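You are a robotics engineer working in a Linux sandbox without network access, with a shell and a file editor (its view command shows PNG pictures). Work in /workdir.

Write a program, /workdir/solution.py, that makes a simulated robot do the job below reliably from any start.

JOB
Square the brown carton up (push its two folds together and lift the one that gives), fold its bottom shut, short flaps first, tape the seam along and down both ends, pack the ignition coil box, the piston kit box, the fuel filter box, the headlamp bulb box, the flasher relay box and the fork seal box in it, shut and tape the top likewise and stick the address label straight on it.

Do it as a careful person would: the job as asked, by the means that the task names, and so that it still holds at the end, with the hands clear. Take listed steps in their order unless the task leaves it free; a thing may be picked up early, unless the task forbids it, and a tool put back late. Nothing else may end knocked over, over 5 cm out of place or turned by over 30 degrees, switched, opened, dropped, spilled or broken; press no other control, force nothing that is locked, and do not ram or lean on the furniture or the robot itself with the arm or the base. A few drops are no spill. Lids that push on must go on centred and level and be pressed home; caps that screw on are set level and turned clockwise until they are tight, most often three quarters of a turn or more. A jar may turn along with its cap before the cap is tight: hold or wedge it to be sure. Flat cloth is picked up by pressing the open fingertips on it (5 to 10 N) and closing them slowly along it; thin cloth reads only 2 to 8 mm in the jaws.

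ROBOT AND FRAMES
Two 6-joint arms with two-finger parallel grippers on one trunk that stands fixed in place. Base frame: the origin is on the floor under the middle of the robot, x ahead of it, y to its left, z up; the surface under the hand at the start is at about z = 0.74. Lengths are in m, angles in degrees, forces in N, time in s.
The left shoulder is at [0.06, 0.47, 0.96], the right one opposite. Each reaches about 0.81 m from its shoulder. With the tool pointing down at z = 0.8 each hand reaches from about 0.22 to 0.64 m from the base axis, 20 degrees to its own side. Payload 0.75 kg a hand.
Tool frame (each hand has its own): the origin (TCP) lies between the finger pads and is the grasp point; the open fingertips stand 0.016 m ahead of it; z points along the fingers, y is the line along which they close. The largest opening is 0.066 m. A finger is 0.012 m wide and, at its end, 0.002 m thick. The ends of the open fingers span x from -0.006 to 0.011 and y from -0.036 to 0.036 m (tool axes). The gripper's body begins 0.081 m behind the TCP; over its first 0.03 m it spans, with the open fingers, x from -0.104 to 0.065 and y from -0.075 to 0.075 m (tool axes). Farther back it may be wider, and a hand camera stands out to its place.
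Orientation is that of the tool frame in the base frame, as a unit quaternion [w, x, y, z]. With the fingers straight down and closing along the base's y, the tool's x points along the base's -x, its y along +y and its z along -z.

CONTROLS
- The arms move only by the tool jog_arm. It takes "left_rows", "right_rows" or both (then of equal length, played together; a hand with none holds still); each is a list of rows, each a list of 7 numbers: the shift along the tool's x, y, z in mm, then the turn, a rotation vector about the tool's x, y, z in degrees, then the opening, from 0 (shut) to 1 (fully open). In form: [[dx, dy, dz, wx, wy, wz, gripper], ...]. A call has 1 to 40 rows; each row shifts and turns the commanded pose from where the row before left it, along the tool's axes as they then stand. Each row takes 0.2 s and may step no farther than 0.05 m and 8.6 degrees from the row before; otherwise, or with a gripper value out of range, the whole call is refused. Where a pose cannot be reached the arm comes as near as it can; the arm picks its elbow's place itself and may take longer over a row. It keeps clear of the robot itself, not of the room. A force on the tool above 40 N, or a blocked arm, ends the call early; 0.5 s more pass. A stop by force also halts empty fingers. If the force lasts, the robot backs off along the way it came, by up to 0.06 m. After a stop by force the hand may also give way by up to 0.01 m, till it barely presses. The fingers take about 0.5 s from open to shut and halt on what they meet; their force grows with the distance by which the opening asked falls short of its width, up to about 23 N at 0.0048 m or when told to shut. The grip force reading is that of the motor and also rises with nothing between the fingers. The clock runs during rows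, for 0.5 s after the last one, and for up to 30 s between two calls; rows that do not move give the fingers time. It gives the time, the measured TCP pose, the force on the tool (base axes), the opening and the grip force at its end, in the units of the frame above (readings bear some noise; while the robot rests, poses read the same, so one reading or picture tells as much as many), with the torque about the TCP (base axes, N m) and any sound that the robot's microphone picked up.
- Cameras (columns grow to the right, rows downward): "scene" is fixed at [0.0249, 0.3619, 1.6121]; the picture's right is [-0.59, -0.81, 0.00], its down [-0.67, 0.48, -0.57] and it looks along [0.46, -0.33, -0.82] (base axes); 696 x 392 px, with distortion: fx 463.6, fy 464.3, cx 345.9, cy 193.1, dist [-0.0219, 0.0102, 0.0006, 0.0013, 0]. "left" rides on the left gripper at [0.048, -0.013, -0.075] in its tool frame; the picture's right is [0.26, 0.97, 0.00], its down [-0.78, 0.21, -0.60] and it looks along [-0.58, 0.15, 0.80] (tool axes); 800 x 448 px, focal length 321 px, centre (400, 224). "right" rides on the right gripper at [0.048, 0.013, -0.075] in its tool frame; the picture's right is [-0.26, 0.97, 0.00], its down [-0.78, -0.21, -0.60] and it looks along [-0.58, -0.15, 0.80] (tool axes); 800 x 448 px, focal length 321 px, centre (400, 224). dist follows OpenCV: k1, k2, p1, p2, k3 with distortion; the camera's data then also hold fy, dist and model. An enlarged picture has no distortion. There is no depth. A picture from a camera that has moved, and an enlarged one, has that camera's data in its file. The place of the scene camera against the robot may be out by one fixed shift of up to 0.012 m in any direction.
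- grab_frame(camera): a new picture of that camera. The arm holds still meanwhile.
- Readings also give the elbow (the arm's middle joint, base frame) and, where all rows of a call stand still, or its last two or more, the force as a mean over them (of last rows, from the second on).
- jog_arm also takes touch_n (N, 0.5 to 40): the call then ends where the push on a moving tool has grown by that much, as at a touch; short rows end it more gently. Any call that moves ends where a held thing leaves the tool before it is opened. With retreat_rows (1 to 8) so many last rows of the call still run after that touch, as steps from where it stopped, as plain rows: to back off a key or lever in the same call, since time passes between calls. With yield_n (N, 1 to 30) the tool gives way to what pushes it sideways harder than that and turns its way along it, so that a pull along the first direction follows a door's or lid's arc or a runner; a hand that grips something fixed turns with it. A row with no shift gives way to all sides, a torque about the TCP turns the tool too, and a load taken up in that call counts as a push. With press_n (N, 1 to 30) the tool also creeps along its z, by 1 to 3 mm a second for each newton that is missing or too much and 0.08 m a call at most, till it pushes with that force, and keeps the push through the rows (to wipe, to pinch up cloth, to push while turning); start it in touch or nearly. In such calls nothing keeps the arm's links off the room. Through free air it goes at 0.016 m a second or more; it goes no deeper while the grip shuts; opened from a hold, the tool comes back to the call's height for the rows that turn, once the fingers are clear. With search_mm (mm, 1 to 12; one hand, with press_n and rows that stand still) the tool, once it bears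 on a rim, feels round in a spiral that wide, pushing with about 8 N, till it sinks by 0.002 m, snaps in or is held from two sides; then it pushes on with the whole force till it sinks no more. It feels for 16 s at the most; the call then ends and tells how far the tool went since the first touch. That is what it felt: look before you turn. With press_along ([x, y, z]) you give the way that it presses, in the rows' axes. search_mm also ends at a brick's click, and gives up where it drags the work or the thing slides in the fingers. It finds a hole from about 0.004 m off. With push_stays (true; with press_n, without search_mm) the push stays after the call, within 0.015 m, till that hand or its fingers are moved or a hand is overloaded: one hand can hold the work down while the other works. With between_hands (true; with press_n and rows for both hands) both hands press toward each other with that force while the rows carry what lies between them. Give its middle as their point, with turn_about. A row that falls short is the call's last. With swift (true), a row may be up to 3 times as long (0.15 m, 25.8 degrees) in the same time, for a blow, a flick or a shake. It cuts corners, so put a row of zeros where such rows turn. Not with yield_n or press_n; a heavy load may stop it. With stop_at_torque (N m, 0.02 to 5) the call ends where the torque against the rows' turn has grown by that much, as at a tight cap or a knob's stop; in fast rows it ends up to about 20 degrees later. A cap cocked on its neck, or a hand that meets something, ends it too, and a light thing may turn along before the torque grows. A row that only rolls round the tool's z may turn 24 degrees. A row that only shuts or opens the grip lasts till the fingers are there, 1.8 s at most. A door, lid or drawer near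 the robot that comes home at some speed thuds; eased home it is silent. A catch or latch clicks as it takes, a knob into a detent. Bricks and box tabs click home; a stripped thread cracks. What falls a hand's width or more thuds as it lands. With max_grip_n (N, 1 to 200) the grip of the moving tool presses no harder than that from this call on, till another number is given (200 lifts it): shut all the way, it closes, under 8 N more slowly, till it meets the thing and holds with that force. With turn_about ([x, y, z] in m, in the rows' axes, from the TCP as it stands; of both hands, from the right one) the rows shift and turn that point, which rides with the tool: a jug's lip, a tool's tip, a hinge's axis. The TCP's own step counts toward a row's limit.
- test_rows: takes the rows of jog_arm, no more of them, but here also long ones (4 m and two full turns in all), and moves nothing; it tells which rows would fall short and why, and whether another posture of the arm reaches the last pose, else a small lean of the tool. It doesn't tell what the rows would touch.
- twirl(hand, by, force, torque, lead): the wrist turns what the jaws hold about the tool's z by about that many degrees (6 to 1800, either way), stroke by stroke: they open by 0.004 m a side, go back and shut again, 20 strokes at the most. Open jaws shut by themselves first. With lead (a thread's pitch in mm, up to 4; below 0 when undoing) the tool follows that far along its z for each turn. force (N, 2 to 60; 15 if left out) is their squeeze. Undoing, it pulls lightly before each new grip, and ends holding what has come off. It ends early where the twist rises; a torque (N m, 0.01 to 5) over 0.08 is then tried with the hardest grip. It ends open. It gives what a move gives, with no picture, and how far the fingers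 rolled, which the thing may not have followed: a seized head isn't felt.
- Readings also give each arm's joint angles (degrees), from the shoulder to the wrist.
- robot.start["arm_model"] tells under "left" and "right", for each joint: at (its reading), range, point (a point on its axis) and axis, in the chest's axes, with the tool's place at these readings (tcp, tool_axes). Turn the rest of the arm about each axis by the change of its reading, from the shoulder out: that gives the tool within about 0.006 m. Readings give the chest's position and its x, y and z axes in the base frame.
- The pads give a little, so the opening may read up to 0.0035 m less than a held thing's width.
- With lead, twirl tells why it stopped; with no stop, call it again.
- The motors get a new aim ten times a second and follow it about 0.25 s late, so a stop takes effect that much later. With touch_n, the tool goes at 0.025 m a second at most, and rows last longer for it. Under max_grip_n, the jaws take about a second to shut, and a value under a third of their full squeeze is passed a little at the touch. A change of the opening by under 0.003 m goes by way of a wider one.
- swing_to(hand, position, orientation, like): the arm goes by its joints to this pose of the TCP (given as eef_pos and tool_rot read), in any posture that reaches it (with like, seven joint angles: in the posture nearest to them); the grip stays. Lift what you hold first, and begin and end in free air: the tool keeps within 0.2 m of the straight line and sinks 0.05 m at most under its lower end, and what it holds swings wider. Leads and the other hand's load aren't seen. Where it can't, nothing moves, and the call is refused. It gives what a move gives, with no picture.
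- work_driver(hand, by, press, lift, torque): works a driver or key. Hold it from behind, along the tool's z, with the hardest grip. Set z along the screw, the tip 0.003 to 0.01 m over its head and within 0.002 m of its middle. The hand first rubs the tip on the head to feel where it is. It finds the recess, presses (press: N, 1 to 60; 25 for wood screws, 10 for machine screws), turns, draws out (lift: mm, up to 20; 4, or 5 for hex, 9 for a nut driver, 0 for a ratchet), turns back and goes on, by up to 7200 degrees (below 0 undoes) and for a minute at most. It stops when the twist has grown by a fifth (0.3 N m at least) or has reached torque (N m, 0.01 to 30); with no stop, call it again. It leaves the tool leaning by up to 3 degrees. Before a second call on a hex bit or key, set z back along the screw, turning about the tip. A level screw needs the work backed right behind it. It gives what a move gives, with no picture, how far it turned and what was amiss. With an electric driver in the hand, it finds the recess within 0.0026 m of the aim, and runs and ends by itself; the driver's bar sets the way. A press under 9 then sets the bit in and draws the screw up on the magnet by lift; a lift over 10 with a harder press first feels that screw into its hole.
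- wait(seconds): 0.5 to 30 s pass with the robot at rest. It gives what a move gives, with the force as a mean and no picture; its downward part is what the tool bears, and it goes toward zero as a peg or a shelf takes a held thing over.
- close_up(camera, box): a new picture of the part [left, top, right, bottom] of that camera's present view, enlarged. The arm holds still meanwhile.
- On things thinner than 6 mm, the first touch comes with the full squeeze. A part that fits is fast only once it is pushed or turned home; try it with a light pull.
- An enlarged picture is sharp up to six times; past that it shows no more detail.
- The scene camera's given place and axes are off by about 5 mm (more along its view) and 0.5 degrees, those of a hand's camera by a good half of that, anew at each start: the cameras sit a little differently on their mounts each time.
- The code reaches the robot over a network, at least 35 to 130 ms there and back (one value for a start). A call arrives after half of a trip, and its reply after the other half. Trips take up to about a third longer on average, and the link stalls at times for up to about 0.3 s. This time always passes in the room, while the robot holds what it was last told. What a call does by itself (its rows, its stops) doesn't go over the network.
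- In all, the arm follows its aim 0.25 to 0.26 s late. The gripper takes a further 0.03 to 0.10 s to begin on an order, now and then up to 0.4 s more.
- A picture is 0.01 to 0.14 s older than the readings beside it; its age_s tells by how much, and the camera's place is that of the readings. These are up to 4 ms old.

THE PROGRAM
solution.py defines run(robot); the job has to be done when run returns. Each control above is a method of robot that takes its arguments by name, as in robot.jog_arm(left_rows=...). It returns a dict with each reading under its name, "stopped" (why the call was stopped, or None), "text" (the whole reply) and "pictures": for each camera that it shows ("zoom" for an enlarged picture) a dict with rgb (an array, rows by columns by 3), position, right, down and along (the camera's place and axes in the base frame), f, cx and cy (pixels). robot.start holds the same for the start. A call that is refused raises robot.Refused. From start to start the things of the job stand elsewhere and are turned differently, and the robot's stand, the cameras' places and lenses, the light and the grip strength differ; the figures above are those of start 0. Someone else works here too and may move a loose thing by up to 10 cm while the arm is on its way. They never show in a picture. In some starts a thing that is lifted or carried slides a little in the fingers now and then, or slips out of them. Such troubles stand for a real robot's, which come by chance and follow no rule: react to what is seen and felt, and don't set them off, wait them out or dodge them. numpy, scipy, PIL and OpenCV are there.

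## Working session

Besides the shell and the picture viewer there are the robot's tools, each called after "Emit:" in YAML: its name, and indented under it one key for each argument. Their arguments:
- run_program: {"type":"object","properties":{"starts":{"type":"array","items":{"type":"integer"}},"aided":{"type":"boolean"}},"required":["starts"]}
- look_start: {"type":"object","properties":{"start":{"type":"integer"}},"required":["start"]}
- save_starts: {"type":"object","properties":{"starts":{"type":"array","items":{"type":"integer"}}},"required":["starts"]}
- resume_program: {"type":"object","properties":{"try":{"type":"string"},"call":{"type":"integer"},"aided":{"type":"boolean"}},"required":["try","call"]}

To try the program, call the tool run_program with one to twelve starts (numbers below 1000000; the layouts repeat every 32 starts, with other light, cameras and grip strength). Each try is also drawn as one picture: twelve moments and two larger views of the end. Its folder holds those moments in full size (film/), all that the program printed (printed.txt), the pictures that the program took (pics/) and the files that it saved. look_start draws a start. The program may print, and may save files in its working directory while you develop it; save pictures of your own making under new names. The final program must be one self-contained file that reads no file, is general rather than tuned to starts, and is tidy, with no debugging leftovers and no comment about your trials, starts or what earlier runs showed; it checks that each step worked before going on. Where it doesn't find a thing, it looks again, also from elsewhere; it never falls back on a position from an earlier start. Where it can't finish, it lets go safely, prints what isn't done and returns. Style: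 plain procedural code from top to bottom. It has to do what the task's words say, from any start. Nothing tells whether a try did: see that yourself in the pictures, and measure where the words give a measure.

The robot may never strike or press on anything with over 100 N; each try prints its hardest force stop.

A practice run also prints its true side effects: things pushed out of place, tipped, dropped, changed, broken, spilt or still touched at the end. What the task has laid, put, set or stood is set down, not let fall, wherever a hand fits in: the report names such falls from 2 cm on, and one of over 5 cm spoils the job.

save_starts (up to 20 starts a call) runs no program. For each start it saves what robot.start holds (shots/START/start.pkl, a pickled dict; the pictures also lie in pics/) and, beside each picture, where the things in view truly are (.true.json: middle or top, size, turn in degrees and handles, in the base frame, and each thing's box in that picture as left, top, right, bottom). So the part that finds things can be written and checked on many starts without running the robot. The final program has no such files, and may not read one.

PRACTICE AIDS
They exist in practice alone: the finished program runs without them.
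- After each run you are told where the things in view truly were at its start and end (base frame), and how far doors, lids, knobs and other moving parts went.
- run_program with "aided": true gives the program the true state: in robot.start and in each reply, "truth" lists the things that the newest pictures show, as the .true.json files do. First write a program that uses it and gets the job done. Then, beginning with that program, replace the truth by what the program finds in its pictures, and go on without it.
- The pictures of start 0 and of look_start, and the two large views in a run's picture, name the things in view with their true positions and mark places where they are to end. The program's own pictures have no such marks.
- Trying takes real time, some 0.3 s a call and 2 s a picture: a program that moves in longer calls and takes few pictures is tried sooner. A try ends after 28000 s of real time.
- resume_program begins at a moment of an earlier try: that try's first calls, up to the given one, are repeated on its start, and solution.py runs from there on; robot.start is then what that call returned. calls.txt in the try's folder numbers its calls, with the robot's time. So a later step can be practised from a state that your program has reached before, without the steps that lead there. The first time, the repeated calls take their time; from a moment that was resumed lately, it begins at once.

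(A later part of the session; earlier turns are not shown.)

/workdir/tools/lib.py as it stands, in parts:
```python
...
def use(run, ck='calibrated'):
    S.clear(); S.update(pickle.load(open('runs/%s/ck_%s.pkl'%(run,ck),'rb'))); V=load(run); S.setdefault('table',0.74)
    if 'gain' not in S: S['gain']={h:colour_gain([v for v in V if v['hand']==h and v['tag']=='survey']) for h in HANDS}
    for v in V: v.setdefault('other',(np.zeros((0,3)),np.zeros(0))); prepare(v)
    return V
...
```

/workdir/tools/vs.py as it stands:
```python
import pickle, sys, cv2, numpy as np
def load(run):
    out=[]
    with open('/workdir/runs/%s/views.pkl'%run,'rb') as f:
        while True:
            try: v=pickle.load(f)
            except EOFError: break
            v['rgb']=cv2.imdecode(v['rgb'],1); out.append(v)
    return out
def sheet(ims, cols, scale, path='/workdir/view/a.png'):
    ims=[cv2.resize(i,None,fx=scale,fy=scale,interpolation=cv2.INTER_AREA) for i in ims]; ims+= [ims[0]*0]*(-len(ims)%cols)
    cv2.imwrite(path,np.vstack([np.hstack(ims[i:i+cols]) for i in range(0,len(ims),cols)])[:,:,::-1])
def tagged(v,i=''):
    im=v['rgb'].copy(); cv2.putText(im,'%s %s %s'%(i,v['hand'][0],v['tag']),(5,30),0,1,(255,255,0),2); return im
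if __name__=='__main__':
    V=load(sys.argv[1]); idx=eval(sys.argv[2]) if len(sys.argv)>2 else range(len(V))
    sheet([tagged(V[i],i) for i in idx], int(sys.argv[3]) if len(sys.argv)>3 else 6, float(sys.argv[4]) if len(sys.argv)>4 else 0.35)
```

```bash
cd /workdir && cat src/move.py src/dev.py
```

```text
MAX_OPENING = 0.066
TABLE = 0.74
STIFFNESS = np.array([64.0, 400, 340, 38, 60, 15])
FULL_REACH = 0.6
CLUTTER_TOP, SIDE_WALL, BACK_CARD, CARD_TOP = 0.81, -0.55, 0.64, 1.05
TRUNK, BASE_FRONT, BASE_TOP = 0.04, 0.21, 0.83

class Trouble(Exception):
    pass

def begin(robot):
    S['robot'], S['sounds'], S['solids'], S['load'] = robot, '', [], {h: np.zeros((0, 4)) for h in HANDS}
    S['offset'], S['table'] = {h: np.zeros(6) for h in HANDS}, TABLE
    S['grip'] = {h: 1.0 for h in HANDS}
    S['weight'] = {h: (0.0, np.zeros(3)) for h in HANDS}
    S['contact'] = {h: np.array([0.0025, 0, 0.016]) for h in HANDS}
    S.update({name: {} for name in ('aim', 'cmd', 'lag', 'q', 'push', 'mount', 'clear', 'gain')})
    take_reply(robot.start)
    for h in HANDS:
        aim_here(h)
        (p, R), picture = pose(h), robot.start['pictures'][h]
        S['mount'][h] = R.T @ (picture['position'] - p), R.T @ tool(picture['along'], picture['right'])

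def take_reply(reply):
    S['reply'] = reply
    S['sounds'] += ' '.join(re.findall(r'heard:(.*)', reply['text']))
    for h in HANDS:
        listed = read_joints(h, reply)
        solved = ik(h, np.array(reply[h + '_eef_pos']), quat_mat(reply[h + '_tool_rot']), listed)
        S['q'][h] = listed if solved is None or np.abs(solved - listed).max() > 0.004 else solved
    return reply

def sag_and_friction(hand, q):
    p, R, points, axes = chain(hand, q)
    lever = lambda x: np.einsum('ij,ij->i', np.cross(x - points, -EZ), axes)
    g = 0.5 * (lever(points[2]) * [0, 1, 0, 0, 0, 0] + lever(points[3]) + lever(p))
    sag = g * [0, -1.8, -1.0, -4.5, -3.2, 0] - [0, 0, 0.15, 0, 0, 0]
    weight, middle = S['weight'][hand]
    return np.radians(sag) - weight * lever(p + R @ middle) / STIFFNESS, np.radians([0.15, 0.22 + abs(g[1]), 0.48, 0.27, 0.28, 0.2])

def aim_here(hand):
    S['aim'][hand] = S['q'][hand].copy()
    S['cmd'][hand] = S['q'][hand].copy()
    S['lag'][hand], S['push'][hand] = np.zeros(6), np.zeros(3)

def compliance(hand, q):
    p, R, points, axes = chain(hand, q + S['offset'][hand])
    return np.cross(axes, p + R @ S['contact'][hand] - points) / STIFFNESS[:, None]

def command(hand):
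    q = S['aim'][hand]
    return np.clip(q + S['lag'][hand] + compliance(hand, q) @ S['push'][hand] + sag_and_friction(hand, q)[0], JOINT_LOW, JOINT_HIGH)

def resync(hand):
    q = command(hand)
    p, R = fk(hand, q)
    angles = np.insert(np.degrees(q * JOINT_SIGN[hand]) + [0, 0, 90, 0, 0, 0], 2, 0.0)
    try:
        take_reply(S['robot'].swing_to(hand=hand, position=p.tolist(), orientation=Rot.from_matrix(R).as_quat()[[3, 0, 1, 2]].tolist(), like=angles.tolist()))
    except S['robot'].Refused:
        q = S['q'][hand].copy(); note('resync refused', hand)
    S['cmd'][hand] = q

def pose(hand):
    return fk(hand, S['q'][hand] + S['offset'][hand])

def aimed(hand):
    return fk(hand, S['aim'][hand] + S['offset'][hand])

def between(a, b, t):
    return a[0] + (b[0] - a[0]) * t, a[1] @ rotvec(logrot(a[1].T @ b[1]) * t)

def joint_path(hand, poses):
    q = S['aim'][hand] + S['offset'][hand]
    path = []
    for p, R in poses:
        q = ik(hand, p, R, q)
        if margin(q) < -0.5:
            raise Trouble('%s hand cannot reach %s %s %s' % (hand, np.round(p, 3), np.round(R.T, 2).tolist(), q if q is None else np.degrees(q).round()))
        path.append(q - S['offset'][hand])
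    return path

def rows_between(hand, a, b, parts=1):
    a, b = fk(hand, a), fk(hand, b)
    poses = [between(a, b, i / parts) for i in range(parts + 1)]
    return [[float(v) for v in (*R0.T @ (p1 - p0) * 1000, *np.degrees(logrot(R0.T @ R1)), S['grip'][hand])] for (p0, R0), (p1, R1) in zip(poses, poses[1:])]

def send(rows, **options):
    """Plays the rows; gives None, or the number of the row in which the robot stopped."""
    total = len(next(iter(rows.values())))
    size = int(np.ceil(total / np.ceil(total / 40)))
    for first in range(0, total, size):
        reply = take_reply(S['robot'].jog_arm(**{h + '_rows': r[first:first + size] for h, r in rows.items()}, **options))
        why = reply['stopped'] or ''.join(re.findall(r'.*out of reach.*', reply['text']))
        if why:
            note('stopped', why[:150]) #dev
            S['stop'] = why
            for h in rows:
                aim_here(h)
            for h in HANDS:
                resync(h)
            row = re.search(r'row (\d+)', why)
            return first + (int(row.group(1)) - 1 if row else 0)

def play(paths, grips=None, push=None, again=True, **options):
    commands, rows, step_of_row = {}, {h: [] for h in paths}, []
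    grips = grips or {h: [S['grip'][h]] * len(path) for h, path in paths.items()}
    for h, path in paths.items():
        commands[h] = [S['cmd'][h]]
        first, last = S['push'][h], (push or {}).get(h, np.zeros(3))
        for k, q in enumerate(path):
            friction = sag_and_friction(h, q)[1]
            S['push'][h] = first + (last - first) * min(1, (k + 1) / min(len(path), 6))
            S['lag'][h] = np.clip(S['lag'][h] + (q - S['aim'][h]) * 3, -friction, friction)
            S['aim'][h] = q
            commands[h].append(command(h))
        S['cmd'][h] = commands[h][-1]
    for k in range(len(next(iter(paths.values())))):
        steps = [(fk(h, c[k]), fk(h, c[k + 1])) for h, c in commands.items()]
        parts = 1 + int(max(max(np.linalg.norm(b[0] - a[0]) / 0.048, np.degrees(np.linalg.norm(logrot(a[1].T @ b[1]))) / 8.4) for a, b in steps))
        step_of_row += [k] * parts
        for h in paths:
            S['grip'][h] = grips[h][k]
            rows[h] += rows_between(h, commands[h][k], commands[h][k + 1], parts)
    row = send(rows, **options)
    if row is None or 'as was asked' in S['stop']:
        return row is None
    if 'left the' in S['stop'] or not again:
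        raise Trouble(S['stop'])
    k = step_of_row[min(row, len(step_of_row) - 1)]
    lead_in = {h: list(np.linspace(S['aim'][h], path[k], 6)[1:]) for h, path in paths.items()}
    rest = {h: lead_in[h] + [q for a, b in zip(path[k:], path[k + 1:]) for q in ((a + b) / 2, b)] for h, path in paths.items()}
    return play(rest, {h: [g[k]] * 5 + list(np.repeat(g[k + 1:], 2)) for h, g in grips.items()}, push, again=False, **options)

def move(left=None, right=None, speed=0.2, **options):
    goals = {h: g if isinstance(g, list) else [g] for h, g in zip(HANDS, (left, right)) if g is not None}
    poses, grips = {h: [] for h in goals}, {h: [] for h in goals}
    last = {h: aimed(h) for h in goals}
    grip = dict(S['grip'])
    for k in range(max(len(g) for g in goals.values())):
        step = {h: g[min(k, len(g) - 1)] for h, g in goals.items()}
        n = max(max(np.linalg.norm(w[0] - last[h][0]) / (0.2 * speed),
                    np.degrees(np.linalg.norm(logrot(last[h][1].T @ w[1]))) / min(7.5, 60 * speed)) for h, w in step.items())
        n = max(1, int(np.ceil(n - 1e-6)))
        for h, w in step.items():
            grip[h] = w[2] if len(w) > 2 else grip[h]
            poses[h] += [between(last[h], (np.array(w[0], float), w[1]), (i + 1) / n) for i in range(n)]
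            grips[h] += [grip[h]] * n
            last[h] = (np.array(w[0], float), w[1])
    return play({h: joint_path(h, poses[h]) for h in goals}, grips, **options)

def postures(hand, goal):
    q = ik(hand, *goal[:2], np.zeros(6))
    return [] if q is None else [(q + np.pi) % (2 * np.pi) - np.pi for q in (q, q * [1, 1, 1, 1, -1, 1] + [0, 0, 0, np.pi, 0, np.pi])]

def room(hand, q, waypoints):
    least = margin(q)
    for a, b in zip(waypoints, waypoints[1:]):
        for t in np.linspace(0.1, 1, 10):
            if least > -1:
                q = ik(hand, *between(a, b, t), q)
                least = min(least, margin(q))
    return least

def arm_spheres(hand):
    return spheres(hand, S['aim'][hand] + S['offset'][hand], S['grip'][hand] * MAX_OPENING)

def gaps(hand, q, other, opening):
    centres, radii = spheres(hand, q, opening * MAX_OPENING)
    found = [(centres[:, 2] - radii).min() - CLUTTER_TOP, (centres[:, 1] - radii).min() - SIDE_WALL, (centres[:, 0] - radii).min() - TRUNK,
             np.maximum(centres[:, 0] - radii - BASE_FRONT, centres[:, 2] - radii - BASE_TOP).min(),
             np.maximum(BACK_CARD - centres[:, 0] - radii, centres[:, 2] - radii - CARD_TOP).min(),
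             (np.linalg.norm(centres[:, None] - other[0], axis=2) - radii[:, None] - other[1]).min() - 0.02,
             2 * (FULL_REACH - np.linalg.norm(chain(hand, q)[2][3] - SHOULDER[hand]))]
    for middle, axes, half in S['solids']:
        beyond = np.abs((centres - middle) @ axes) - half
        found.append((np.linalg.norm(np.maximum(beyond, 0), axis=1) + np.minimum(beyond.max(axis=1), 0) - radii).min())
    return np.array(found)

def joint_steps(corners, step):
    way = np.append(0, np.cumsum(np.abs(np.diff(corners, axis=0)).max(axis=1) + 1e-9))
    at = np.linspace(0, way[-1], 2 + int(way[-1] / step))[1:]
    return list(np.column_stack([np.interp(at, way, joint) for joint in np.transpose(corners)]))

def route(hand, start, goal):
    """Joint-space corners of a way that keeps clear of the known things: two random trees, then shortcuts."""
    other, opening = arm_spheres(HANDS[hand == 'left']), S['grip'][hand]
    ends = [(q, gaps(hand, q, other, opening) - 0.003) for q in (start, goal)]
    reach = np.array([0.5, 0.5, 0.4, 0.15, 0.2, 0.08])

    def free(a, b):
        steps = joint_steps([a, b], 0.06)
        for q in steps[::-4] + steps:
            need = np.minimum.reduce([np.minimum(0.02, gap + 0.12 * np.linalg.norm((q - end) * reach)) for end, gap in ends])
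            if (gaps(hand, q, other, opening) < need).any():
                return False
        return True

    def grow(tree, target, most):
        way = min(tree, key=lambda way: np.linalg.norm((way[-1] - target) * reach))
        q = way[-1] + (target - way[-1]) * min(1, most / (np.linalg.norm((way[-1] - target) * reach) + 1e-9))
        if free(way[-1], q):
            tree.append(way + [q])
            return tree[-1]

    dice, trees, corners = np.random.default_rng(0), ([[start]], [[goal]]), [start, goal] if free(start, goal) else None
    for k in range(3000):
        if corners:
            break
        sample = start + (goal - start) * dice.random() + dice.normal([0, -0.3, 0, 0, 0, 0], [0.25, 0.4, 0.4, 0.5, 0.5, 0.6]) * min(2, 0.7 + k / 500)
        out = grow(trees[k % 2], np.clip(sample, JOINT_LOW + 0.05, JOINT_HIGH - 0.05), 0.08)
        back = out and grow(trees[1 - k % 2], out[-1], 9)
        corners = back and (out + back[-2::-1])[::1 - 2 * (k % 2)]
    if not corners:
        raise Trouble('no free way for the %s hand' % hand)
    for _ in range(25 * (len(corners) > 2)):
        if len(corners) > 2:
            i, j = sorted(dice.choice(len(corners) - 1, 2, replace=False))
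            a, b = (corners[k] + (corners[k + 1] - corners[k]) * dice.random() for k in (i, j))
            corners = corners[:i + 1] + [a, b] + corners[j + 1:] if free(a, b) else corners
    return corners

def swing(left=None, right=None, speed=1.0):
    for hand, goal in zip(HANDS, (left, right)):
        if goal is None:
            continue
        waypoints = goal if isinstance(goal, list) else [goal]
        start = S['aim'][hand] + S['offset'][hand]
        options = [q for q in postures(hand, waypoints[0]) if margin(q) > -0.5]
        if not options:
            raise Trouble('%s hand cannot reach %s' % (hand, np.round(waypoints[0][0], 3)))
        end = max(options, key=lambda q: min(room(hand, q, waypoints), 10) * 5 - np.degrees(np.abs(q - start).max()) * 0.1)
        opening = waypoints[0][2] if len(waypoints[0]) > 2 else S['grip'][hand]
        S['grip'][hand] = min(S['grip'][hand], opening)
        t0 = time.process_time() #dev
        path = [q - S['offset'][hand] for q in joint_steps(route(hand, start, end), 0.09 * speed)]
        if time.process_time() - t0 > 1.5 or len(path) > 45: note('SLOW route', hand, len(path), round(time.process_time() - t0, 1)) #dev
        if not play({hand: path}, {hand: [S['grip'][hand]] * (len(path) - 1) + [opening]}):
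            return False
    return True

def grip(left=None, right=None, rows=3, **options):
    goals = {h: g for h, g in zip(HANDS, (left, right)) if g is not None}
    return play({h: [S['aim'][h]] * rows for h in goals}, {h: [g] * rows for h, g in goals.items()}, **options)

def settle(*hands, tolerance=0.0015, tries=3):
    for _ in range(tries):
        off = [h for h in hands if tolerance < np.linalg.norm(pose(h)[0] - aimed(h)[0]) < 0.02]
        if not off:
            return
        rows = {}
        for h in off:
            sag, friction = sag_and_friction(h, S['aim'][h])
            error = S['aim'][h] - S['q'][h]
            held = S['cmd'][h] - S['q'][h] - sag
            push = np.where(held * error > 0, np.maximum(np.abs(held), 0.7 * friction), 0.85 * friction) * np.sign(error)
            cmd = np.where(np.abs(error) > 0.001, S['aim'][h] + sag + push, S['cmd'][h])
            rows[h] = rows_between(h, S['cmd'][h], cmd)
            S['cmd'][h], S['lag'][h] = cmd, np.clip(cmd - S['aim'][h] - sag, -friction, friction)
        if send(rows) is not None:
            return

def felt(hand):
    q = S['q'][hand]
    return np.linalg.lstsq(compliance(hand, q), S['cmd'][hand] - q - S['lag'][hand] - sag_and_friction(hand, q)[0], rcond=None)[0]

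def heard(sound):
    """Whether the sound came since the last time of asking."""
    sounds, S['sounds'] = S['sounds'], ''
    return sound in sounds

np.set_printoptions(precision=3, suppress=True, linewidth=200)
def A(*v): return np.array(v, float)
def note(*a):
    with open('log.txt', 'a') as f: print('%.0f' % S['reply']['t'], *a, file=f)
class Counting:
    def __init__(s, robot, n=0): s.r, s.n, s.start, s.Refused, s.truth = robot, n, robot.start, robot.Refused, robot.start.get('truth', [])
    def __getattr__(s, name):
        f = getattr(s.r, name)
        def call(**k):
            s.n += 1; r = f(**k); s.truth = r.get('truth', s.truth)
            for line in r.get('text', '').split('\n'):
                if re.search('sound|heard|microph', line): note('SOUND', line[:150])
            for h in HANDS:
                if h + '_force' in r and np.linalg.norm(r[h + '_force']) > 24 and name == 'jog_arm' and h + '_rows' in k: note('READS', h, r[h + '_force'], 'stretch %.3f' % np.linalg.norm(chain(h, read_joints(h, r))[2][3] - SHOULDER[h]))
            return r
        return call
MOCK = lambda: type(S['robot'].r).__name__ == 'Mock'
def truth():
    T = {t['name'].replace('brown carton ', ''): t for t in S['robot'].truth}
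    S.setdefault('seen', {}).update(T)
    return T
def snap(cam='scene', at=None, half=0.2, tag=''):
    robot = S['robot']
    if at is None:
        pic = robot.grab_frame(camera=cam)['pictures'][cam]
    else:
        pic = S.get('scenepic') if cam == 'scene' and 'scenepic' in S else robot.grab_frame(camera=cam)['pictures'][cam]
        if cam == 'scene': S['scenepic'] = pic
        d = np.array(at) - pic['position']; z = d @ pic['along']
        u, v = pic['cx'] + pic['f'] * (d @ pic['right']) / z, pic['cy'] + pic['f'] * (d @ pic['down']) / z
        w = abs(half * pic['f'] / z); H, W = pic['rgb'].shape[:2]; u, v = np.clip(u, 0, W), np.clip(v, 0, H)
        pic = robot.close_up(camera=cam, box=[int(max(0, u - w * 1.5)), int(max(0, v - w * 0.85)), int(min(W, u + w * 1.5)), int(min(H, v + w * 0.85))])['pictures']['zoom']
    S['nsnap'] = S.get('nsnap', 0) + 1
    cv2.imwrite('s%03d_%s.jpg' % (S['nsnap'], tag.replace(' ', '_')), pic['rgb'][:, :, ::-1])
    return pic
def checkpoint(name):
    pickle.dump(dict({k: v for k, v in S.items() if k not in ('robot', 'views', 'ba')}, calls=S['robot'].n), open('ck_%s.pkl' % name, 'wb')); note('CHECKPOINT', name, 'call', S['robot'].n)
def restore(robot, path):
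    S.update(pickle.load(open(path, 'rb'))); S['robot'] = Counting(robot, S['calls']); S['nsnap'] = 0; S['sounds'] = ''
    if MOCK():
        for h in HANDS: robot.T[h] = fk(h, S['cmd'][h]); robot.q[h] = S['cmd'][h]
    else: take_reply(robot.start)
KNOWN = {0: ([0.4228, 0.3604], [0.79, -0.74, 0.79, -1.81, -1.32, -2.49], [-1.49, -0.45, 0.18, 4.81, -1.11, -3.25]),
         1: ([0.4031, 0.308], [-0.87, 0, 0, 1.39, -0.86, -5], [0.15, -0.13, 0.18, -1.67, 0.46, -0.65]),
         3: ([0.464, 0.3803], [0, 0, 0, 0.06, -0.22, 0.68], [-1.09, -0.14, -0.25, 2.64, 0, 0.52]),
         5: ([0.4366, 0.3826], [0.47, -0.73, 0.25, -1.63, -0.5, 2.86], [-0.16, -0.29, -0.38, 0.04, 1.12, -1.37])}
def begin_known(robot, k=None, left=1.0, right=1.0):
    begin(Counting(robot)); S['grip'].update(left=left, right=right)
    S['k'] = k = k if k is not None else min(KNOWN, key=lambda k: np.linalg.norm(A(*KNOWN[k][0]) - robot.start['left_eef_pos'][:2]))
    S['offset'] = {'left': np.radians(KNOWN[k][1]), 'right': np.radians(KNOWN[k][2])}
    for h in HANDS: resync(h)
def show(*names):
    for n in names:
        for k, t in truth().items():
            if n in k: note('  ', k, {a: b for a, b in t.items() if a not in ('name', 'box', 'size')})
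def flaps_now():
    return {''.join(w[0] for w in n.split()[:2]): t['now'] for n, t in truth().items() if 'now' in t and ('flap' in n or 'wall' in n)}
def rep(tag, hands=HANDS, pic=False):
    if pic is not False: snap(tag=tag) if pic is True else snap(at=pic, half=0.2, tag=tag)
    r = S['reply']; c = truth().get('brown carton'); I = lambda v: str(np.round(v).astype(int).tolist()).replace(',', '')
    note(tag, ' '.join('%s e%s F%s w%.0f' % (h[0], I((pose(h)[0] - aimed(h)[0]) * 1e3), I(felt(h)), r[h + '_grip_width'] * 1e3) for h in hands),
         c and (c['centre'], c['yaw'], c['tilt']), ' '.join('%s%d' % kv for kv in flaps_now().items() if abs(kv[1]) > 1 and kv[0] not in ('lw', 'bw')))
def mock_free(*names):
    if MOCK(): S['robot'].r.obst = {i: b for i, b in S['panels'].items() if i not in names}
def dbg(hand, waypoints):
    import sys
    q0 = ik(hand, *waypoints[0][:2], np.zeros(6))
    for q in (q0, q0 * [1, 1, 1, 1, -1, 1] + [0, 0, 0, np.pi, 0, np.pi]):
        q = (q + np.pi) % (2 * np.pi) - np.pi; out = [np.degrees(q).round().astype(int).tolist()]
        for a, b in zip(waypoints, waypoints[1:]):
            for t in np.linspace(0.1, 1, 10):
                q = None if q is None else ik(hand, *between(a[:2], b[:2], t), q)
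            out.append(None if q is None else np.degrees(q).round().astype(int).tolist())
        print('test line', hand, str(out).replace(', ', ' '), file=sys.stderr)

def record(cam, tag, **extra):
    if MOCK(): return
    pic = snap(cam, tag=tag)
    with open('rec.pkl', 'ab') as f:
        pickle.dump(dict(tag=tag, cam=cam, pic=dict(pic, rgb=cv2.imencode('.png', pic['rgb'])[1]), q=dict(S['q']), offset=S['offset'], truth=S['robot'].truth, carton=S.get('carton'), gun=S.get('gun'), grip=dict(S['grip']), **extra), f)

def dump(view):
    if not MOCK():
        with open('views.pkl', 'ab') as f:
            pickle.dump(dict(view, rgb=cv2.imencode('.png', view['rgb'])[1], tag=S.get('tag', ''), t=S['reply']['t'], n=S['robot'].n, truth=S['robot'].truth, carton=S.get('carton'), gun=S.get('gun')), f)
        truth()
    return view

def judge(name, place=None):
    place = S['where'][name] if place is None else place
    key, off, turn = {'flat carton': ('brown carton', 0.075, 0), 'tray': ('order tray', 0, 90), 'tape gun': ('red tape gun', 0.007, 0), 'label': ('address label', 0, 90)}.get(name, (name, 0, 0))
    t = S.get('seen', {}).get(key)
    if not t: return place.round(3)
    c = t['handles'][0] if name == 'tape gun' else t['centre']; period = 360 if name == 'flat carton' else 180
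    return '(%.0f,%.0f,%.1f)' % ((place[0] - c[0] - off * cosd(t['yaw'])) * 1e3, (place[1] - c[1] - off * sind(t['yaw'])) * 1e3, (place[2] - t['yaw'] - turn + period / 2) % period - period / 2)
def true_shear():
    th = [180 - t['now'] if 'back' in n else t['now'] for n, t in truth().items() if 'wall' in n and 'now' in t]
    return th[0] if th else 90
def judge_tube(x):
    c = S.get('seen', {}).get('brown carton')
    return c and 'off (%.0f,%.0f,%.1f) shear %.0f' % ((x[0] - c['centre'][0]) * 1e3, (x[1] - c['centre'][1]) * 1e3, x[2] - c['yaw'], 90 - true_shear())
def judge_carton(x):
    c, th, up = S.get('seen', {}).get('brown carton'), true_shear(), 1 if S['carton'][0][2] < 0.88 else -1
    if not c: return ''
    u = A(cosd(c['yaw']), sind(c['yaw']), 0); o = A(*c['centre']) + np.cross(u, EZ * up) * (HW * sind(th) + BOARD / 2) + u * HW * cosd(th)
    return 'off (%.0f,%.0f,%.1f) shear %.0f' % ((x[0] - o[0]) * 1e3, (x[1] - o[1]) * 1e3, (x[2] - c['yaw'] + 90) % 180 - 90, 90 - th) + ' ' + ' '.join('%s%d' % kv for kv in flaps_now().items() if abs(kv[1]) > 1 and 'w' not in kv[0])
def start_up(robot):
    global adjust, find_tracks
    begin(Counting(robot)); truth()
    for h in HANDS: resync(h)
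    S['tag'] = 'survey'
    if MOCK():
        find_tracks = lambda v: (); adjust = lambda v: np.full(24, 50); S['ba'] = dict(x=np.zeros(60)); calibrate(); T = S['seen']
        P = lambda n, off=0, turn=0: A(T[n]['centre'][0] + off * cosd(T[n]['yaw']), T[n]['centre'][1] + off * sind(T[n]['yaw']), T[n]['yaw'] + turn) if n in T else A(0.46, 0.3, 0)
        S['where'] = dict({n: P(n) for n in BOXES}, **{'flat carton': P('brown carton', 0.075), 'tray': P('order tray', 0, 90), 'tape gun': P('red tape gun', -0.087), 'label': P('address label', 0, 90) if 'address label' in T else A(0.46, -0.48, 0)})
    else: take_stock(calibrate())
    checkpoint('calibrated')
def gun_in_hand(look=True):
    if look and not MOCK():
        snap(); 'red tape gun' in truth() or snap('right')
    g = truth().get('red tape gun')
    if MOCK() or g is None and 'gun' not in S: hh, d = A(-0.024, 0, -0.022), A(0.068, -0.018, 0.065)
    elif g is None: S['inhand'] = 'unseen'; return S['gun']
    else:
        h = A(*g['handles'][0]); p, R = pose('right'); d = R.T @ (A(*g['centre']) - h); hh = R.T @ (h - p)
    f0 = ry(np.radians(3.3)) @ unit(d * [1, 0, 1]); w0 = -EY; a = np.arcsin((d @ w0) / np.linalg.norm(d)) - np.arctan2(0.018, 0.0935)
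    f = f0 * np.cos(a) + w0 * np.sin(a); w = w0 * np.cos(a) - f0 * np.sin(a)
    S['inhand'] = 'hh%s incl %.0f pry %.0f' % ((hh * 1e3).round().astype(int), np.degrees(np.arctan2(f0[0], f0[2])), np.degrees(a))
    return hh + f * 0.235 - w * 0.033, np.column_stack([f, w, np.cross(f, w)])
```

```bash
cd /workdir && cat src/open.py src/calib.py tools/lib.py
```

```text
FLAT_PLACE = np.array([0.486, -0.05, -91])

def feel_down(hand, at, start):
    """Lowers the hand in small steps till it bears on something; gives the height at which it stands then."""
    for z in np.arange(start, start - 0.025, -0.002):
        move(**{hand: at(z)}, speed=0.03)
        above = (pose(hand)[0] - aimed(hand)[0])[2]
        if MOCK() and z < 0.001: return 0.0 #dev
        if above > 0.0028:
            note('felt down', hand, round((z + above) * 1e3, 1)) #dev
            return z + above
    raise Trouble('the %s hand feels nothing under it' % hand)

def slide_flat(middle, K, goal):
    """Both hands' fingertips press on the flat carton and take it along."""
    end = np.append(goal[:2], middle[2]), turned(EZ, goal[2])
    halfway = between((middle, K), end, 0.5)[1]

    def at(hand, t, z):
        side, (place, axes) = np.sign(SHOULDER[hand][1]), between((middle, K), end, t)
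        return tip(place + axes @ halfway.T @ [-0.03, 0.1 * side, z], tool([0.25, -0.25 * side, -1], -EX), 0)

    for hand in HANDS:
        swing(**{hand: [at(hand, 0, 0.08), at(hand, 0, 0), at(hand, 1, 0)]})
    move(**{h: at(h, 0, 0.02) for h in HANDS}, speed=0.1)
    move(**{h: [at(h, 0, 0.012)] * 3 for h in HANDS}, speed=0.04, push={h: -EZ * 6 for h in HANDS})
    move(**{h: [at(h, t, 0.012) for t in np.linspace(0, 1, 7)] for h in HANDS}, speed=0.05,
         push={h: unit(at(h, 1, 0)[0] - at(h, 0.8, 0)[0]) * 1.5 - EZ * 6 for h in HANDS})
    rep('slid') #dev
    move(**{h: [pose(h)] * 2 for h in HANDS}, push={h: -EZ * 3 for h in HANDS})
    move(**{h: shifted(aimed(h), EZ * 0.08) for h in HANDS}, speed=0.1)
    park('right')
    S['where']['flat carton'] = goal

def place_flat():
    for _ in range(4):
        middle, K = see_flat()
        off = S['where']['flat carton'] - FLAT_PLACE
        off[2] = nearest_turn(off[2], 0, 360)
        if -0.007 < off[0] < 0.014 and abs(off[1]) < 0.035 and -7 < off[2] < 5:
            return middle - K[:, 0] * HW, K
        slide_flat(middle, K, FLAT_PLACE + [0, np.clip(off[1], -0.025, 0.025), 0])
    raise Trouble('the flat carton does not slide to its place')

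def pinning(flat, v, z, u=0.022):
    """The left fingertips, shut, at the edge of the lower layer."""
    middle, K = flat
    R = K @ tool([0, sind(48), -cosd(48)], EX)
    return tip(middle + K @ [u, v, z] + R[:, 1] * 0.002 * np.sign(R[2, 1]), R)

def hooking(flat, u, z, v=-0.108, lean=22):
    """The right hand, open, with the pad of its outer finger facing the fold."""
    middle, K = flat
    R = K @ tool([-sind(lean), 0, -cosd(lean)], -EY)
    return tip(middle + K @ [u, v, z] + R[:, 1] * MAX_OPENING / 2, R, 1)

def fold_at(flat, angle):
    s, c = sind(angle), cosd(angle)
    return hooking(flat, 0.11 + 0.142 * c + 0.003 * s - 0.015 * s * c, 0.002 + 0.148 * sind(angle - 2) - 0.015 * s,
                   -0.108 + 0.03 * np.clip((angle - 40) / 50, 0, 1), 22 + 0.2 * max(angle - 15, 0))

def pin_lower_layer(flat):
    """The lower layer juts out a little: the left fingertips nudge the upper layer's edge and go down along it."""
    height = 0.0055
    for edge in (-0.12, -0.117, -0.114, -0.111):
        move(left=[pinning(flat, edge - 0.017, height + 0.004), pinning(flat, edge - 0.017, height), pinning(flat, edge - 0.013, height)], speed=0.03)
        settle('left', tolerance=0.0007)
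        where = lambda: ((pose('left')[0] - pinning(flat, 0, 0, 0)[0]) @ flat[1] * 1e3).round(1) #dev
        w0 = where() #dev
        move(left=pinning(flat, edge, height), speed=0.02)
        w1 = where() #dev
        move(left=[pinning(flat, edge, 0.002), pinning(flat, edge + 0.001, 0), pinning(flat, edge, -0.005, 0.02)], speed=0.02)
        level = (pose('left')[0] - pinning(flat, edge, 0)[0])[2]
        rep('pinned %s %s %s' % (w0, w1, where()), ['left']) #dev
        if 0.0015 < level < 0.0052 or MOCK(): #dev
            return edge #dev
        if 0.0015 < level < 0.0052:
            return edge
        move(left=pinning(flat, edge, level + 0.005), speed=0.03)
        height += 0.0012 * np.sign(0.0035 - level)
    move(left=pinning(flat, -0.14, 0.06), speed=0.1)

def lift_fold(flat):
    """With the lower layer held down, the right hand pushes one fold toward the other and lifts it; gives where the carton then lies."""
    swing(left=[pinning(flat, -0.137, 0.08), pinning(flat, -0.137, 0)], right=[hooking(flat, 0.272, 0.1), hooking(flat, 0.272, 0), fold_at(flat, 138)])
    move(left=pinning(flat, -0.137, 0.015), right=hooking(flat, 0.272, 0.015), speed=0.1)
    lower = shifted(flat, EZ * feel_down('left', lambda z: pinning(flat, -0.137, z), 0.007))
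    upper = shifted(flat, EZ * feel_down('right', lambda z: hooking(flat, 0.272, z), 0.007))
    S['table'] = min(lower[0][2], upper[0][2])
    move(right=hooking(upper, 0.272, 0.003), speed=0.03)
    edge = pin_lower_layer(lower)
    if edge is None:
        move(right=hooking(upper, 0.272, 0.08), speed=0.1)
        return None
    lower, upper = (shifted(layer, flat[1][:, 1] * (edge + 0.124)) for layer in (lower, upper))
    move(right=hooking(upper, 0.268, 0.003), speed=0.03)
    settle('right')
    upper = shifted(upper, flat[1][:, 0] * -0.002)
    move(right=hooking(upper, 0.25, 0.003), speed=0.02)
    move(right=[fold_at(upper, angle) for angle in (6, 10, 15)], speed=0.03)
    move(left=[pinning(lower, -0.111, -0.005, 0.02), pinning(lower, -0.115, -0.01, -0.01)], speed=0.02)
    rep('lifted', pic=flat[0]) #dev
    return upper

def hold_again(flat, angle):
    outside = shifted(fold_at(flat, angle), flat[1] @ [0.05, 0, 0.003])
    swing(left=[pinning(flat, -0.155, 0.05), pinning(flat, -0.115, 0, 0)], right=[shifted(outside, EZ * 0.06), fold_at(flat, 138)])
    move(left=[pinning(flat, -0.14, 0.012, 0), pinning(flat, -0.112, 0.008, 0), pinning(flat, -0.115, -0.011, 0)], right=outside, speed=0.05)

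def fold_past_square(flat, angle):
    """Card springs back, so the walls go well past upright and stay there for a while."""
    move(right=[fold_at(flat, a) for a in np.linspace(angle, 90, 16)], speed=0.06)
    move(left=pinning(flat, -0.115, -0.011, 0), speed=0.03)
    move(right=[fold_at(flat, a) for a in np.linspace(90, 139, 10)], speed=0.08)
    take_reply(S['robot'].wait(seconds=6))
    rep('sheared', pic=True) #dev
    move(right=[fold_at(flat, a) for a in np.linspace(139, 88, 7)], speed=0.1)
    move(right=[shifted(fold_at(flat, 88), flat[1] @ by) for by in ([0.06, 0, 0.003], [0.1, 0, 0.02])], speed=0.1)
    move(left=[pinning(flat, *at) for at in ((-0.118, 0.009, 0), (-0.155, 0.05, 0), (-0.165, 0.17, -0.2))], speed=0.1)

def square_up():
    shear = 90
    for _ in range(6):
        if shear > 70:
            S['solids'] = []
            flat, angle = lift_fold(place_flat()), 15
            if flat is None:
                continue
        else:
            flat, angle = (middle, K), 90 - shear
            hold_again(flat, angle)
        fold_past_square(flat, angle)
        S['solids'] = [(flat[0] + flat[1] @ [0.02, 0, HW], flat[1], np.array([0.14, HH + FLAP, HW + BOARD]))]
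        middle, K, shear = see_tube(*flat)
        if shear < 8:
            return middle, K, shear
        S['where']['flat carton'][:2] = (middle + K[:, 0] * HW)[:2]
    raise Trouble('the flat carton does not open')

def stand_up(middle, K, shear):
    """The right hand takes the upper bottom flap and stands the carton on its top flaps."""
    corner = np.array([sind(shear), 0, cosd(shear)]) * (HW + BOARD / 2)
    centre = middle + EZ * BOARD / 2 + K @ corner
    hold = lambda centre, K, back=0.0, opening=0: (centre + K @ (corner - EY * (HH + FLAP - 0.022 + back)), K @ tool(EY, EX), opening)
    B = turned(EZ, TAPING_PLACE[2])
    end, upright = np.append(TAPING_PLACE[:2], S['table'] + HH + FLAP), B @ turned(EX, -90)
    carry = [hold(centre + EZ * 0.04, K), hold(np.array([0.45, -0.05, 0.91]), K @ turned(EX, -30)),
             hold(np.array([0.385, -0.07, 0.91]), turned(EZ, -29) @ K @ turned(EX, -76)), hold(end + EZ * 0.03, upright)]
    swing(right=[hold(centre + EZ * 0.035, K, 0.085, 1)] + carry)
    move(right=hold(centre, K, 0.05, 1))
    move(right=hold(centre, K, 0, 0.8), speed=0.08)
    grip(right=0, rows=4)
    rep('pinch') #dev
    S['solids'] = []
    move(right=carry, speed=0.12)
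    move(right=hold(end - EZ * 0.002, upright), speed=0.04)
    rep('down') #dev
    grip(right=0.5)
    move(right=hold(end, upright, 0.07, 0.5), speed=0.1)
    S['carton'], S['shear'] = (end + EZ * HH, B), shear
    keep_clear_of_carton()

def take_picture(hand):
    take_reply(S['robot'].wait(seconds=0.5))
    reply = S['robot'].grab_frame(camera=hand)
    return dump(view_from(hand, reply['pictures'][hand], S['q'][hand])) #dev
    return view_from(hand, reply['pictures'][hand], S['q'][hand])

def view_from(hand, picture, q):
    return dict(hand=hand, q=q.copy(), opening=S['reply'][hand + '_grip_width'], other=arm_spheres(HANDS[hand == 'left']),
                rgb=picture['rgb'], f=picture['f'], centre=np.array([picture['cx'], picture['cy']]))

def camera_place(view):
    p, R = fk(view['hand'], view['q'] + S['offset'][view['hand']])
    shift, turn = S['mount'][view['hand']]
    return p + R @ shift, R @ turn

def finger_mask(views):
    """Where a hand camera sees past its own open fingers."""
    dark = (np.percentile([v['rgb'].max(axis=2) for v in views], 80, axis=0) < 110).astype(np.uint8)
    return 1 - cv2.dilate(cv2.morphologyEx(dark, cv2.MORPH_OPEN, np.ones((5, 5))), np.ones((13, 13)))

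def find_tracks(views):
    """Spots that three or more pictures show: picture number, spot number and direction for each sighting."""
    sift, matcher, rays, marks = cv2.SIFT_create(1500, contrastThreshold=0.02), cv2.BFMatcher(), [], []
    for v in views:
        keys, described = sift.detectAndCompute(cv2.cvtColor(v['rgb'], cv2.COLOR_RGB2GRAY), S['clear'][v['hand']])
        rays.append(np.column_stack([(np.array([k.pt for k in keys]) + 0.25 - v['centre']) / v['f'], np.ones(len(keys))]))
        marks.append(np.sqrt(described / described.sum(axis=1, keepdims=True)))
    first, places, links = np.cumsum([0] + [len(r) for r in rays]), [camera_place(v) for v in views], []
    for i in range(len(views)):
        for j in range(i):
            pairs = np.array([(m.queryIdx, m.trainIdx) for m, n in matcher.knnMatch(marks[i], marks[j], k=2) if m.distance < 0.78 * n.distance], int).reshape(-1, 2)
            across = np.cross(rays[i][pairs[:, 0]] @ places[i][1].T, rays[j][pairs[:, 1]] @ places[j][1].T)
            pairs = pairs[np.abs(across @ (places[i][0] - places[j][0])) < 0.06 * np.linalg.norm(across, axis=1)]
            if len(pairs) >= 15:
                agree = cv2.findEssentialMat(rays[i][pairs[:, 0], :2], rays[j][pairs[:, 1], :2], np.eye(3), cv2.RANSAC, 0.999, 1.2 / views[i]['f'])[1]
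                if agree is not None and agree.sum() >= 14:
                    links += list(pairs[agree[:, 0] > 0] + [first[i], first[j]])
    spot = connected_components(coo_matrix((np.ones(len(links)), np.transpose(links)), shape=(first[-1],) * 2), directed=False)[1]
    picture = np.repeat(np.arange(len(views)), np.diff(first))
    sightings, pictures = np.bincount(spot), np.bincount(np.unique([spot, picture], axis=1)[0])
    good = ((sightings >= 3) & (sightings == pictures))[spot]
    return picture[good], np.unique(spot[good], return_inverse=True)[1], np.vstack(rays)[good]

def add_up(index, values):
    total = np.zeros((index.max() + 1, *values.shape[1:]))
    np.add.at(total, index, values)
    return total

def adjust(views, picture, spot, rays):
    """Finds the joints' offsets and the cameras' mounts that bring all sightings of each spot together."""
    count, f = len(views), views[0]['f']
    spread = np.concatenate([np.tile([0.015, 0.012, 0.012, 0.04, 0.025, 0.05] + [0.003] * 3 + [0.005] * 3, 2), np.tile([0.001] * 3 + [0.003] * 3, count)])
    x, nominal, points = np.zeros(len(spread)), dict(S['mount']), None
    for k in range(30):
        for n, h in enumerate(HANDS):
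            S['offset'][h], shift, turn = np.split(x[12 * n:12 * n + 12].copy(), [6, 9])
            S['mount'][h] = (nominal[h][0] + shift, rotvec(turn) @ nominal[h][1])
        centres, axes, rates = np.zeros((count, 3)), np.zeros((count, 3, 3)), np.zeros((count, 6, len(x)))
        for i, v in enumerate(views):
            (c, C), (_, R, joints, joint_axes) = camera_place(v), chain(v['hand'], v['q'] + S['offset'][v['hand']])
            own, arm = 24 + 6 * i, 12 * HANDS.index(v['hand'])
            centres[i], axes[i] = c + x[own:own + 3], rotvec(x[own + 3:own + 6]) @ C
            rates[i, :, arm:arm + 12] = np.hstack([np.vstack([np.cross(joint_axes, c - joints).T, joint_axes.T]), np.kron(np.eye(2), R)])
            rates[i, :, own:own + 6] = np.eye(6)
        if points is None:
            along = np.einsum('nij,nj->ni', axes[picture], rays / np.linalg.norm(rays, axis=1, keepdims=True))
            off_ray = np.eye(3) - along[:, :, None] * along[:, None]
            points = np.linalg.solve(add_up(spot, off_ray) + np.diag([1e-6, 1e-6, 0.05]), add_up(spot, off_ray @ centres[picture, :, None]) + [[0], [0], [0.05 * 0.77]])[..., 0]
        toward = points[spot] - centres[picture]
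        seen = np.einsum('nji,nj->ni', axes[picture], toward)
        depth = np.maximum(seen[:, 2:], 0.05)
        miss = (seen[:, :2] / depth - rays[:, :2]) * f
        error = np.linalg.norm(miss, axis=1)
        weight = 2 * (1 + (error / max(0.8, 20 * 0.75 ** k)) ** 2) ** (-0.5 if k < 12 else -1) * (seen[:, 2] > 0.08)
        by_point = (np.eye(2, 3) - seen[:, :2, None] / depth[:, None] * EZ) @ axes[picture].transpose(0, 2, 1) * (f * weight / depth[:, 0])[:, None, None]
        by_x = np.concatenate([-by_point, np.cross(by_point, toward[:, None])], axis=2) @ rates[picture]
        miss = (miss * weight[:, None])[..., None]
        inverse = np.linalg.inv(add_up(spot, by_point.transpose(0, 2, 1) @ by_point) + np.eye(3) * 100)
        mixed, pull = add_up(spot, by_point.transpose(0, 2, 1) @ by_x), add_up(spot, by_point.transpose(0, 2, 1) @ miss)
        flat = lambda a: a.reshape(-1, a.shape[-1])
        normal = flat(by_x).T @ flat(by_x) - flat(mixed).T @ flat(inverse @ mixed) + np.diag(spread ** -2)
        step = np.linalg.solve(normal, (flat(mixed).T @ flat(inverse @ pull) - flat(by_x).T @ flat(miss))[:, 0] - x / spread ** 2)
        x += step
        points -= (inverse @ (pull + mixed @ step[:, None]))[..., 0]
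    S['ba'] = dict(points=points, good=np.bincount(spot, error < 1) >= 3, count=np.bincount(picture, error < 1, count), x=x, cov=np.linalg.inv(normal), error=error) #dev
    return np.bincount(picture, error < 1, count)

def looking(hand, eye, target, roll):
    """The hand's pose in which its camera, at the eye, has the target a little above the open fingers."""
    shift, turn = S['mount'][hand]
    R = tool(target - eye, -EY) @ turned(EZ, roll) @ turned(EX, -14) @ turn.T
    return eye - R @ shift, R, 1

def look_at(hand, target, eye, rolls=range(0, 360, 20)):
    """A picture of the target from the eye's place, or from as near to it as the arm gets."""
    other, here, dice = arm_spheres(HANDS[hand == 'left']), S['aim'][hand] + S['offset'][hand], np.random.default_rng(0)
    for spread in np.linspace(0, 0.15, 31):
        near = eye + dice.normal(0, spread, 3)
        goals = [looking(hand, near, target, roll) for roll in rolls]
        options = [(np.abs(q - here).max(), goal) for goal in goals for q in postures(hand, goal)
                   if margin(q) > 6 and abs(q[4]) > 0.25 and gaps(hand, q, other, 1).min() > 0.015]
        if options:
            swing(**{hand: min(options, key=lambda option: option[0])[1]})
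            return take_picture(hand)
    raise Trouble('the %s camera gets no view' % hand)

SURVEY = [(0.30, 0.30, 1.10, 0.50, 0.33, -30), (0.49, 0.38, 1.00, 0.65, -0.05, -60), (0.21, -0.02, 1.17, 0.50, -0.15, 150), (0.21, -0.03, 1.15, 0.50, 0.00, 150),
          (0.49, 0.40, 1.10, 0.45, -0.15, -150), (0.44, 0.40, 0.96, 0.60, -0.10, -105), (0.28, 0.02, 1.05, 0.55, 0.10, -60), (0.32, 0.02, 1.00, 0.60, 0.10, -60),
          (0.30, 0.05, 1.13, 0.65, 0.25, -45), (0.30, 0.17, 0.95, 0.50, 0.10, -75), (0.43, 0.39, 0.96, 0.60, 0.00, -75), (0.49, 0.34, 1.00, 0.60, -0.10, 75)]

def park(*hands):
    for hand in hands:
        swing(**{hand: (np.array([0.27, 0.36 * np.sign(SHOULDER[hand][1]), 1.02]), tool(-EZ + EX * 0.2, -EX), 1)})

def calibrate():
    """Pictures from many postures tell how far the arms and their cameras are from where they are read."""
    views = []
    park('right')
    for hand, side in zip(HANDS, (1, -1)):
        for x, y, z, far, across, roll in SURVEY:
            views.append(look_at(hand, np.array([far, across * side, 0.76]), np.array([x, y * side, z]), [roll * side]))
        S['clear'][hand], S['gain'][hand] = finger_mask(views[-len(SURVEY):]), colour_gain(views[-len(SURVEY):])
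        park(hand)
    matched = adjust(views, *find_tracks(views))
    note('calibrated', matched.astype(int).tolist(), [np.degrees(S['offset'][h]).round(1).tolist() for h in HANDS], (S['ba']['x'][24:].reshape(-1, 6).std(0) * 1e3).round(1)) #dev
    if min((matched.reshape(2, -1) >= 15).sum(axis=1)) < len(SURVEY) / 2:
        raise Trouble('the cameras show too little to calibrate the arms')
    return [prepare(v) for v in views]
import sys, os
os.chdir('/workdir')
src = ''.join(open('src/%s.py' % n).read() for n in ('kin', 'geom', 'move', 'dev', 'carton', 'calib', 'see', 'find') if os.path.exists('src/%s.py' % n))
exec(compile(src, 'all', 'exec'))
sys.path.insert(0,'/workdir/tools')
from vs import *
RUNS=['075_start%d'%k for k in (0,1,2,3,4,5,8,16)]+['074_start17']
def use(run, ck='calibrated'):
    S.clear(); S.update(pickle.load(open('runs/%s/ck_%s.pkl'%(run,ck),'rb'))); V=load(run); S.setdefault('table',0.74)
    if 'gain' not in S: S['gain']={h:colour_gain([v for v in V if v['hand']==h and v['tag']=='survey']) for h in HANDS}
    for v in V: v.setdefault('other',(np.zeros((0,3)),np.zeros(0))); prepare(v)
    return V
def overlay(v, faces, kind=None):
    im=v['rgb'].copy()
    if kind: e=evidence(v,kind); im=(im*0.6+np.where(e[...,None]>0,[100,0,100],np.where(e[...,None]<0,[0,0,0],[0,60,100]))).astype(np.uint8)
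    for c in np.round(project(v,faces)[0]*16).astype(np.int32): cv2.polylines(im,[c],True,(255,255,0),1,cv2.LINE_AA,4)
    return im
def T_of(V):
    T={}
    for v in V: T.update({t['name']:t for t in v['truth']})
    return T
```

```bash
cd /workdir && cat tools/vs.py tools/sub.py tools/m.sh && cat > /tmp/a.py <<'EOF'
exec(open('/workdir/tools/lib.py').read())
for run in ('078_start1','078_start5'):
    V=use(run,'taped0')
    print([(v['tag'],v['hand'][0],int(v['t'])) for v in V][-8:])
ims=[v['rgb'] for v in V[-6:]]
sheet(ims,2,0.8)
EOF
python3 /tmp/a.py; tail -8 runs/078_start5/log.txt | cut -c1-220
```

```text
import pickle, sys, cv2, numpy as np
def load(run):
    out=[]
    with open('/workdir/runs/%s/views.pkl'%run,'rb') as f:
        while True:
            try: v=pickle.load(f)
            except EOFError: break
            v['rgb']=cv2.imdecode(v['rgb'],1); out.append(v)
    return out
def sheet(ims, cols, scale, path='/workdir/view/a.png'):
    ims=[cv2.resize(i,None,fx=scale,fy=scale,interpolation=cv2.INTER_AREA) for i in ims]; ims+= [ims[0]*0]*(-len(ims)%cols)
    cv2.imwrite(path,np.vstack([np.hstack(ims[i:i+cols]) for i in range(0,len(ims),cols)])[:,:,::-1])
def tagged(v,i=''):
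    im=v['rgb'].copy(); cv2.putText(im,'%s %s %s'%(i,v['hand'][0],v['tag']),(5,30),0,1,(255,255,0),2); return im
if __name__=='__main__':
    V=load(sys.argv[1]); idx=eval(sys.argv[2]) if len(sys.argv)>2 else range(len(V))
    sheet([tagged(V[i],i) for i in idx], int(sys.argv[3]) if len(sys.argv)>3 else 6, float(sys.argv[4]) if len(sys.argv)>4 else 0.35)
def sub(path, a, b, count=1):
    path='/workdir/'+path; s=open(path).read(); assert a in s, (path,a); open(path,'w').write(s.replace(a,b) if count==0 else s.replace(a,b,count))
#!/bin/bash
for s in "$@"; do python3 /workdir/tools/mock.py $s 2>&1 | grep -E "WARN|mock ok|Error|test line" | awk '/^WARN/{k=$0; sub(/^WARN call [0-9]+ /,"",k); sub(/\|.*/,"",k); gsub(/[-0-9]/,"",k); if(seen[k]++>=2) next} {print}' | cut -c1-420; done
[('carton', 'l', 576), ('carton', 'r', 584), ('carton', 'l', 621), ('carton', 'r', 627), ('carton', 'l', 630), ('carton', 'r', 634), ('carton', 'l', 636), ('carton', 'r', 639)]
[('carton', 'l', 549), ('carton', 'r', 556), ('carton', 'l', 593), ('carton', 'r', 600), ('carton', 'l', 603), ('carton', 'r', 606), ('carton', 'l', 608), ('carton', 'r', 611)]
575 carry l e[0 -1 -4] F[-2 -6 1] w66 r e[0 0 0] F[1 5 -1] w65 ([0.413, 0.053, 0.949], 160.0, 91) ft1 bt-1 bb90 fb90 rb90 lb90
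581 carry l e[-2 -1 1] F[-2 -7 -1] w66 r e[-1 0 -1] F[3 7 0] w66 ([0.41, 0.054, 0.903], -20.0, 89) ft1 bt-1 bb89 fb90 rb90 lb90
585 carry l e[-1 -2 -2] F[-6 -4 -1] w66 r e[0 0 -1] F[5 4 0] w66 ([0.433, 0.079, 0.799], -46.0, 88) ft1 bt-1 bb89 fb90 lb89 rb89
586 carry l e[0 -3 6] F[-4 -6 -3] w66 r e[0 0 2] F[5 5 -2] w65 ([0.433, 0.081, 0.792], -46.0, 90) ft1 bt-1 bb89 fb90 lb89 rb89
600 carton 0.6 [  0.382   0.023 134.75   -0.75   12.      6.36    3.     22.86 ] off (1,-2,0.8) shear 2 bt-1 ft1
606 carton 0.6 [  0.384   0.025 135.5    -0.75    6.      5.64    3.     27.36 ] off (3,-0,1.5) shear 2 bt-1 ft1 bb89
612 carton 0.65 [  0.384   0.025 135.5    -3.     49.86   -0.36    3.     27.36 ] off (3,0,1.5) shear 2 ft1 bt-1 lb89
612 CRASH Trouble('the carton is not found') [('run', 1518), ('turn_over', 1182), ('slide_carton', 566), ('see_carton', 949)]
```

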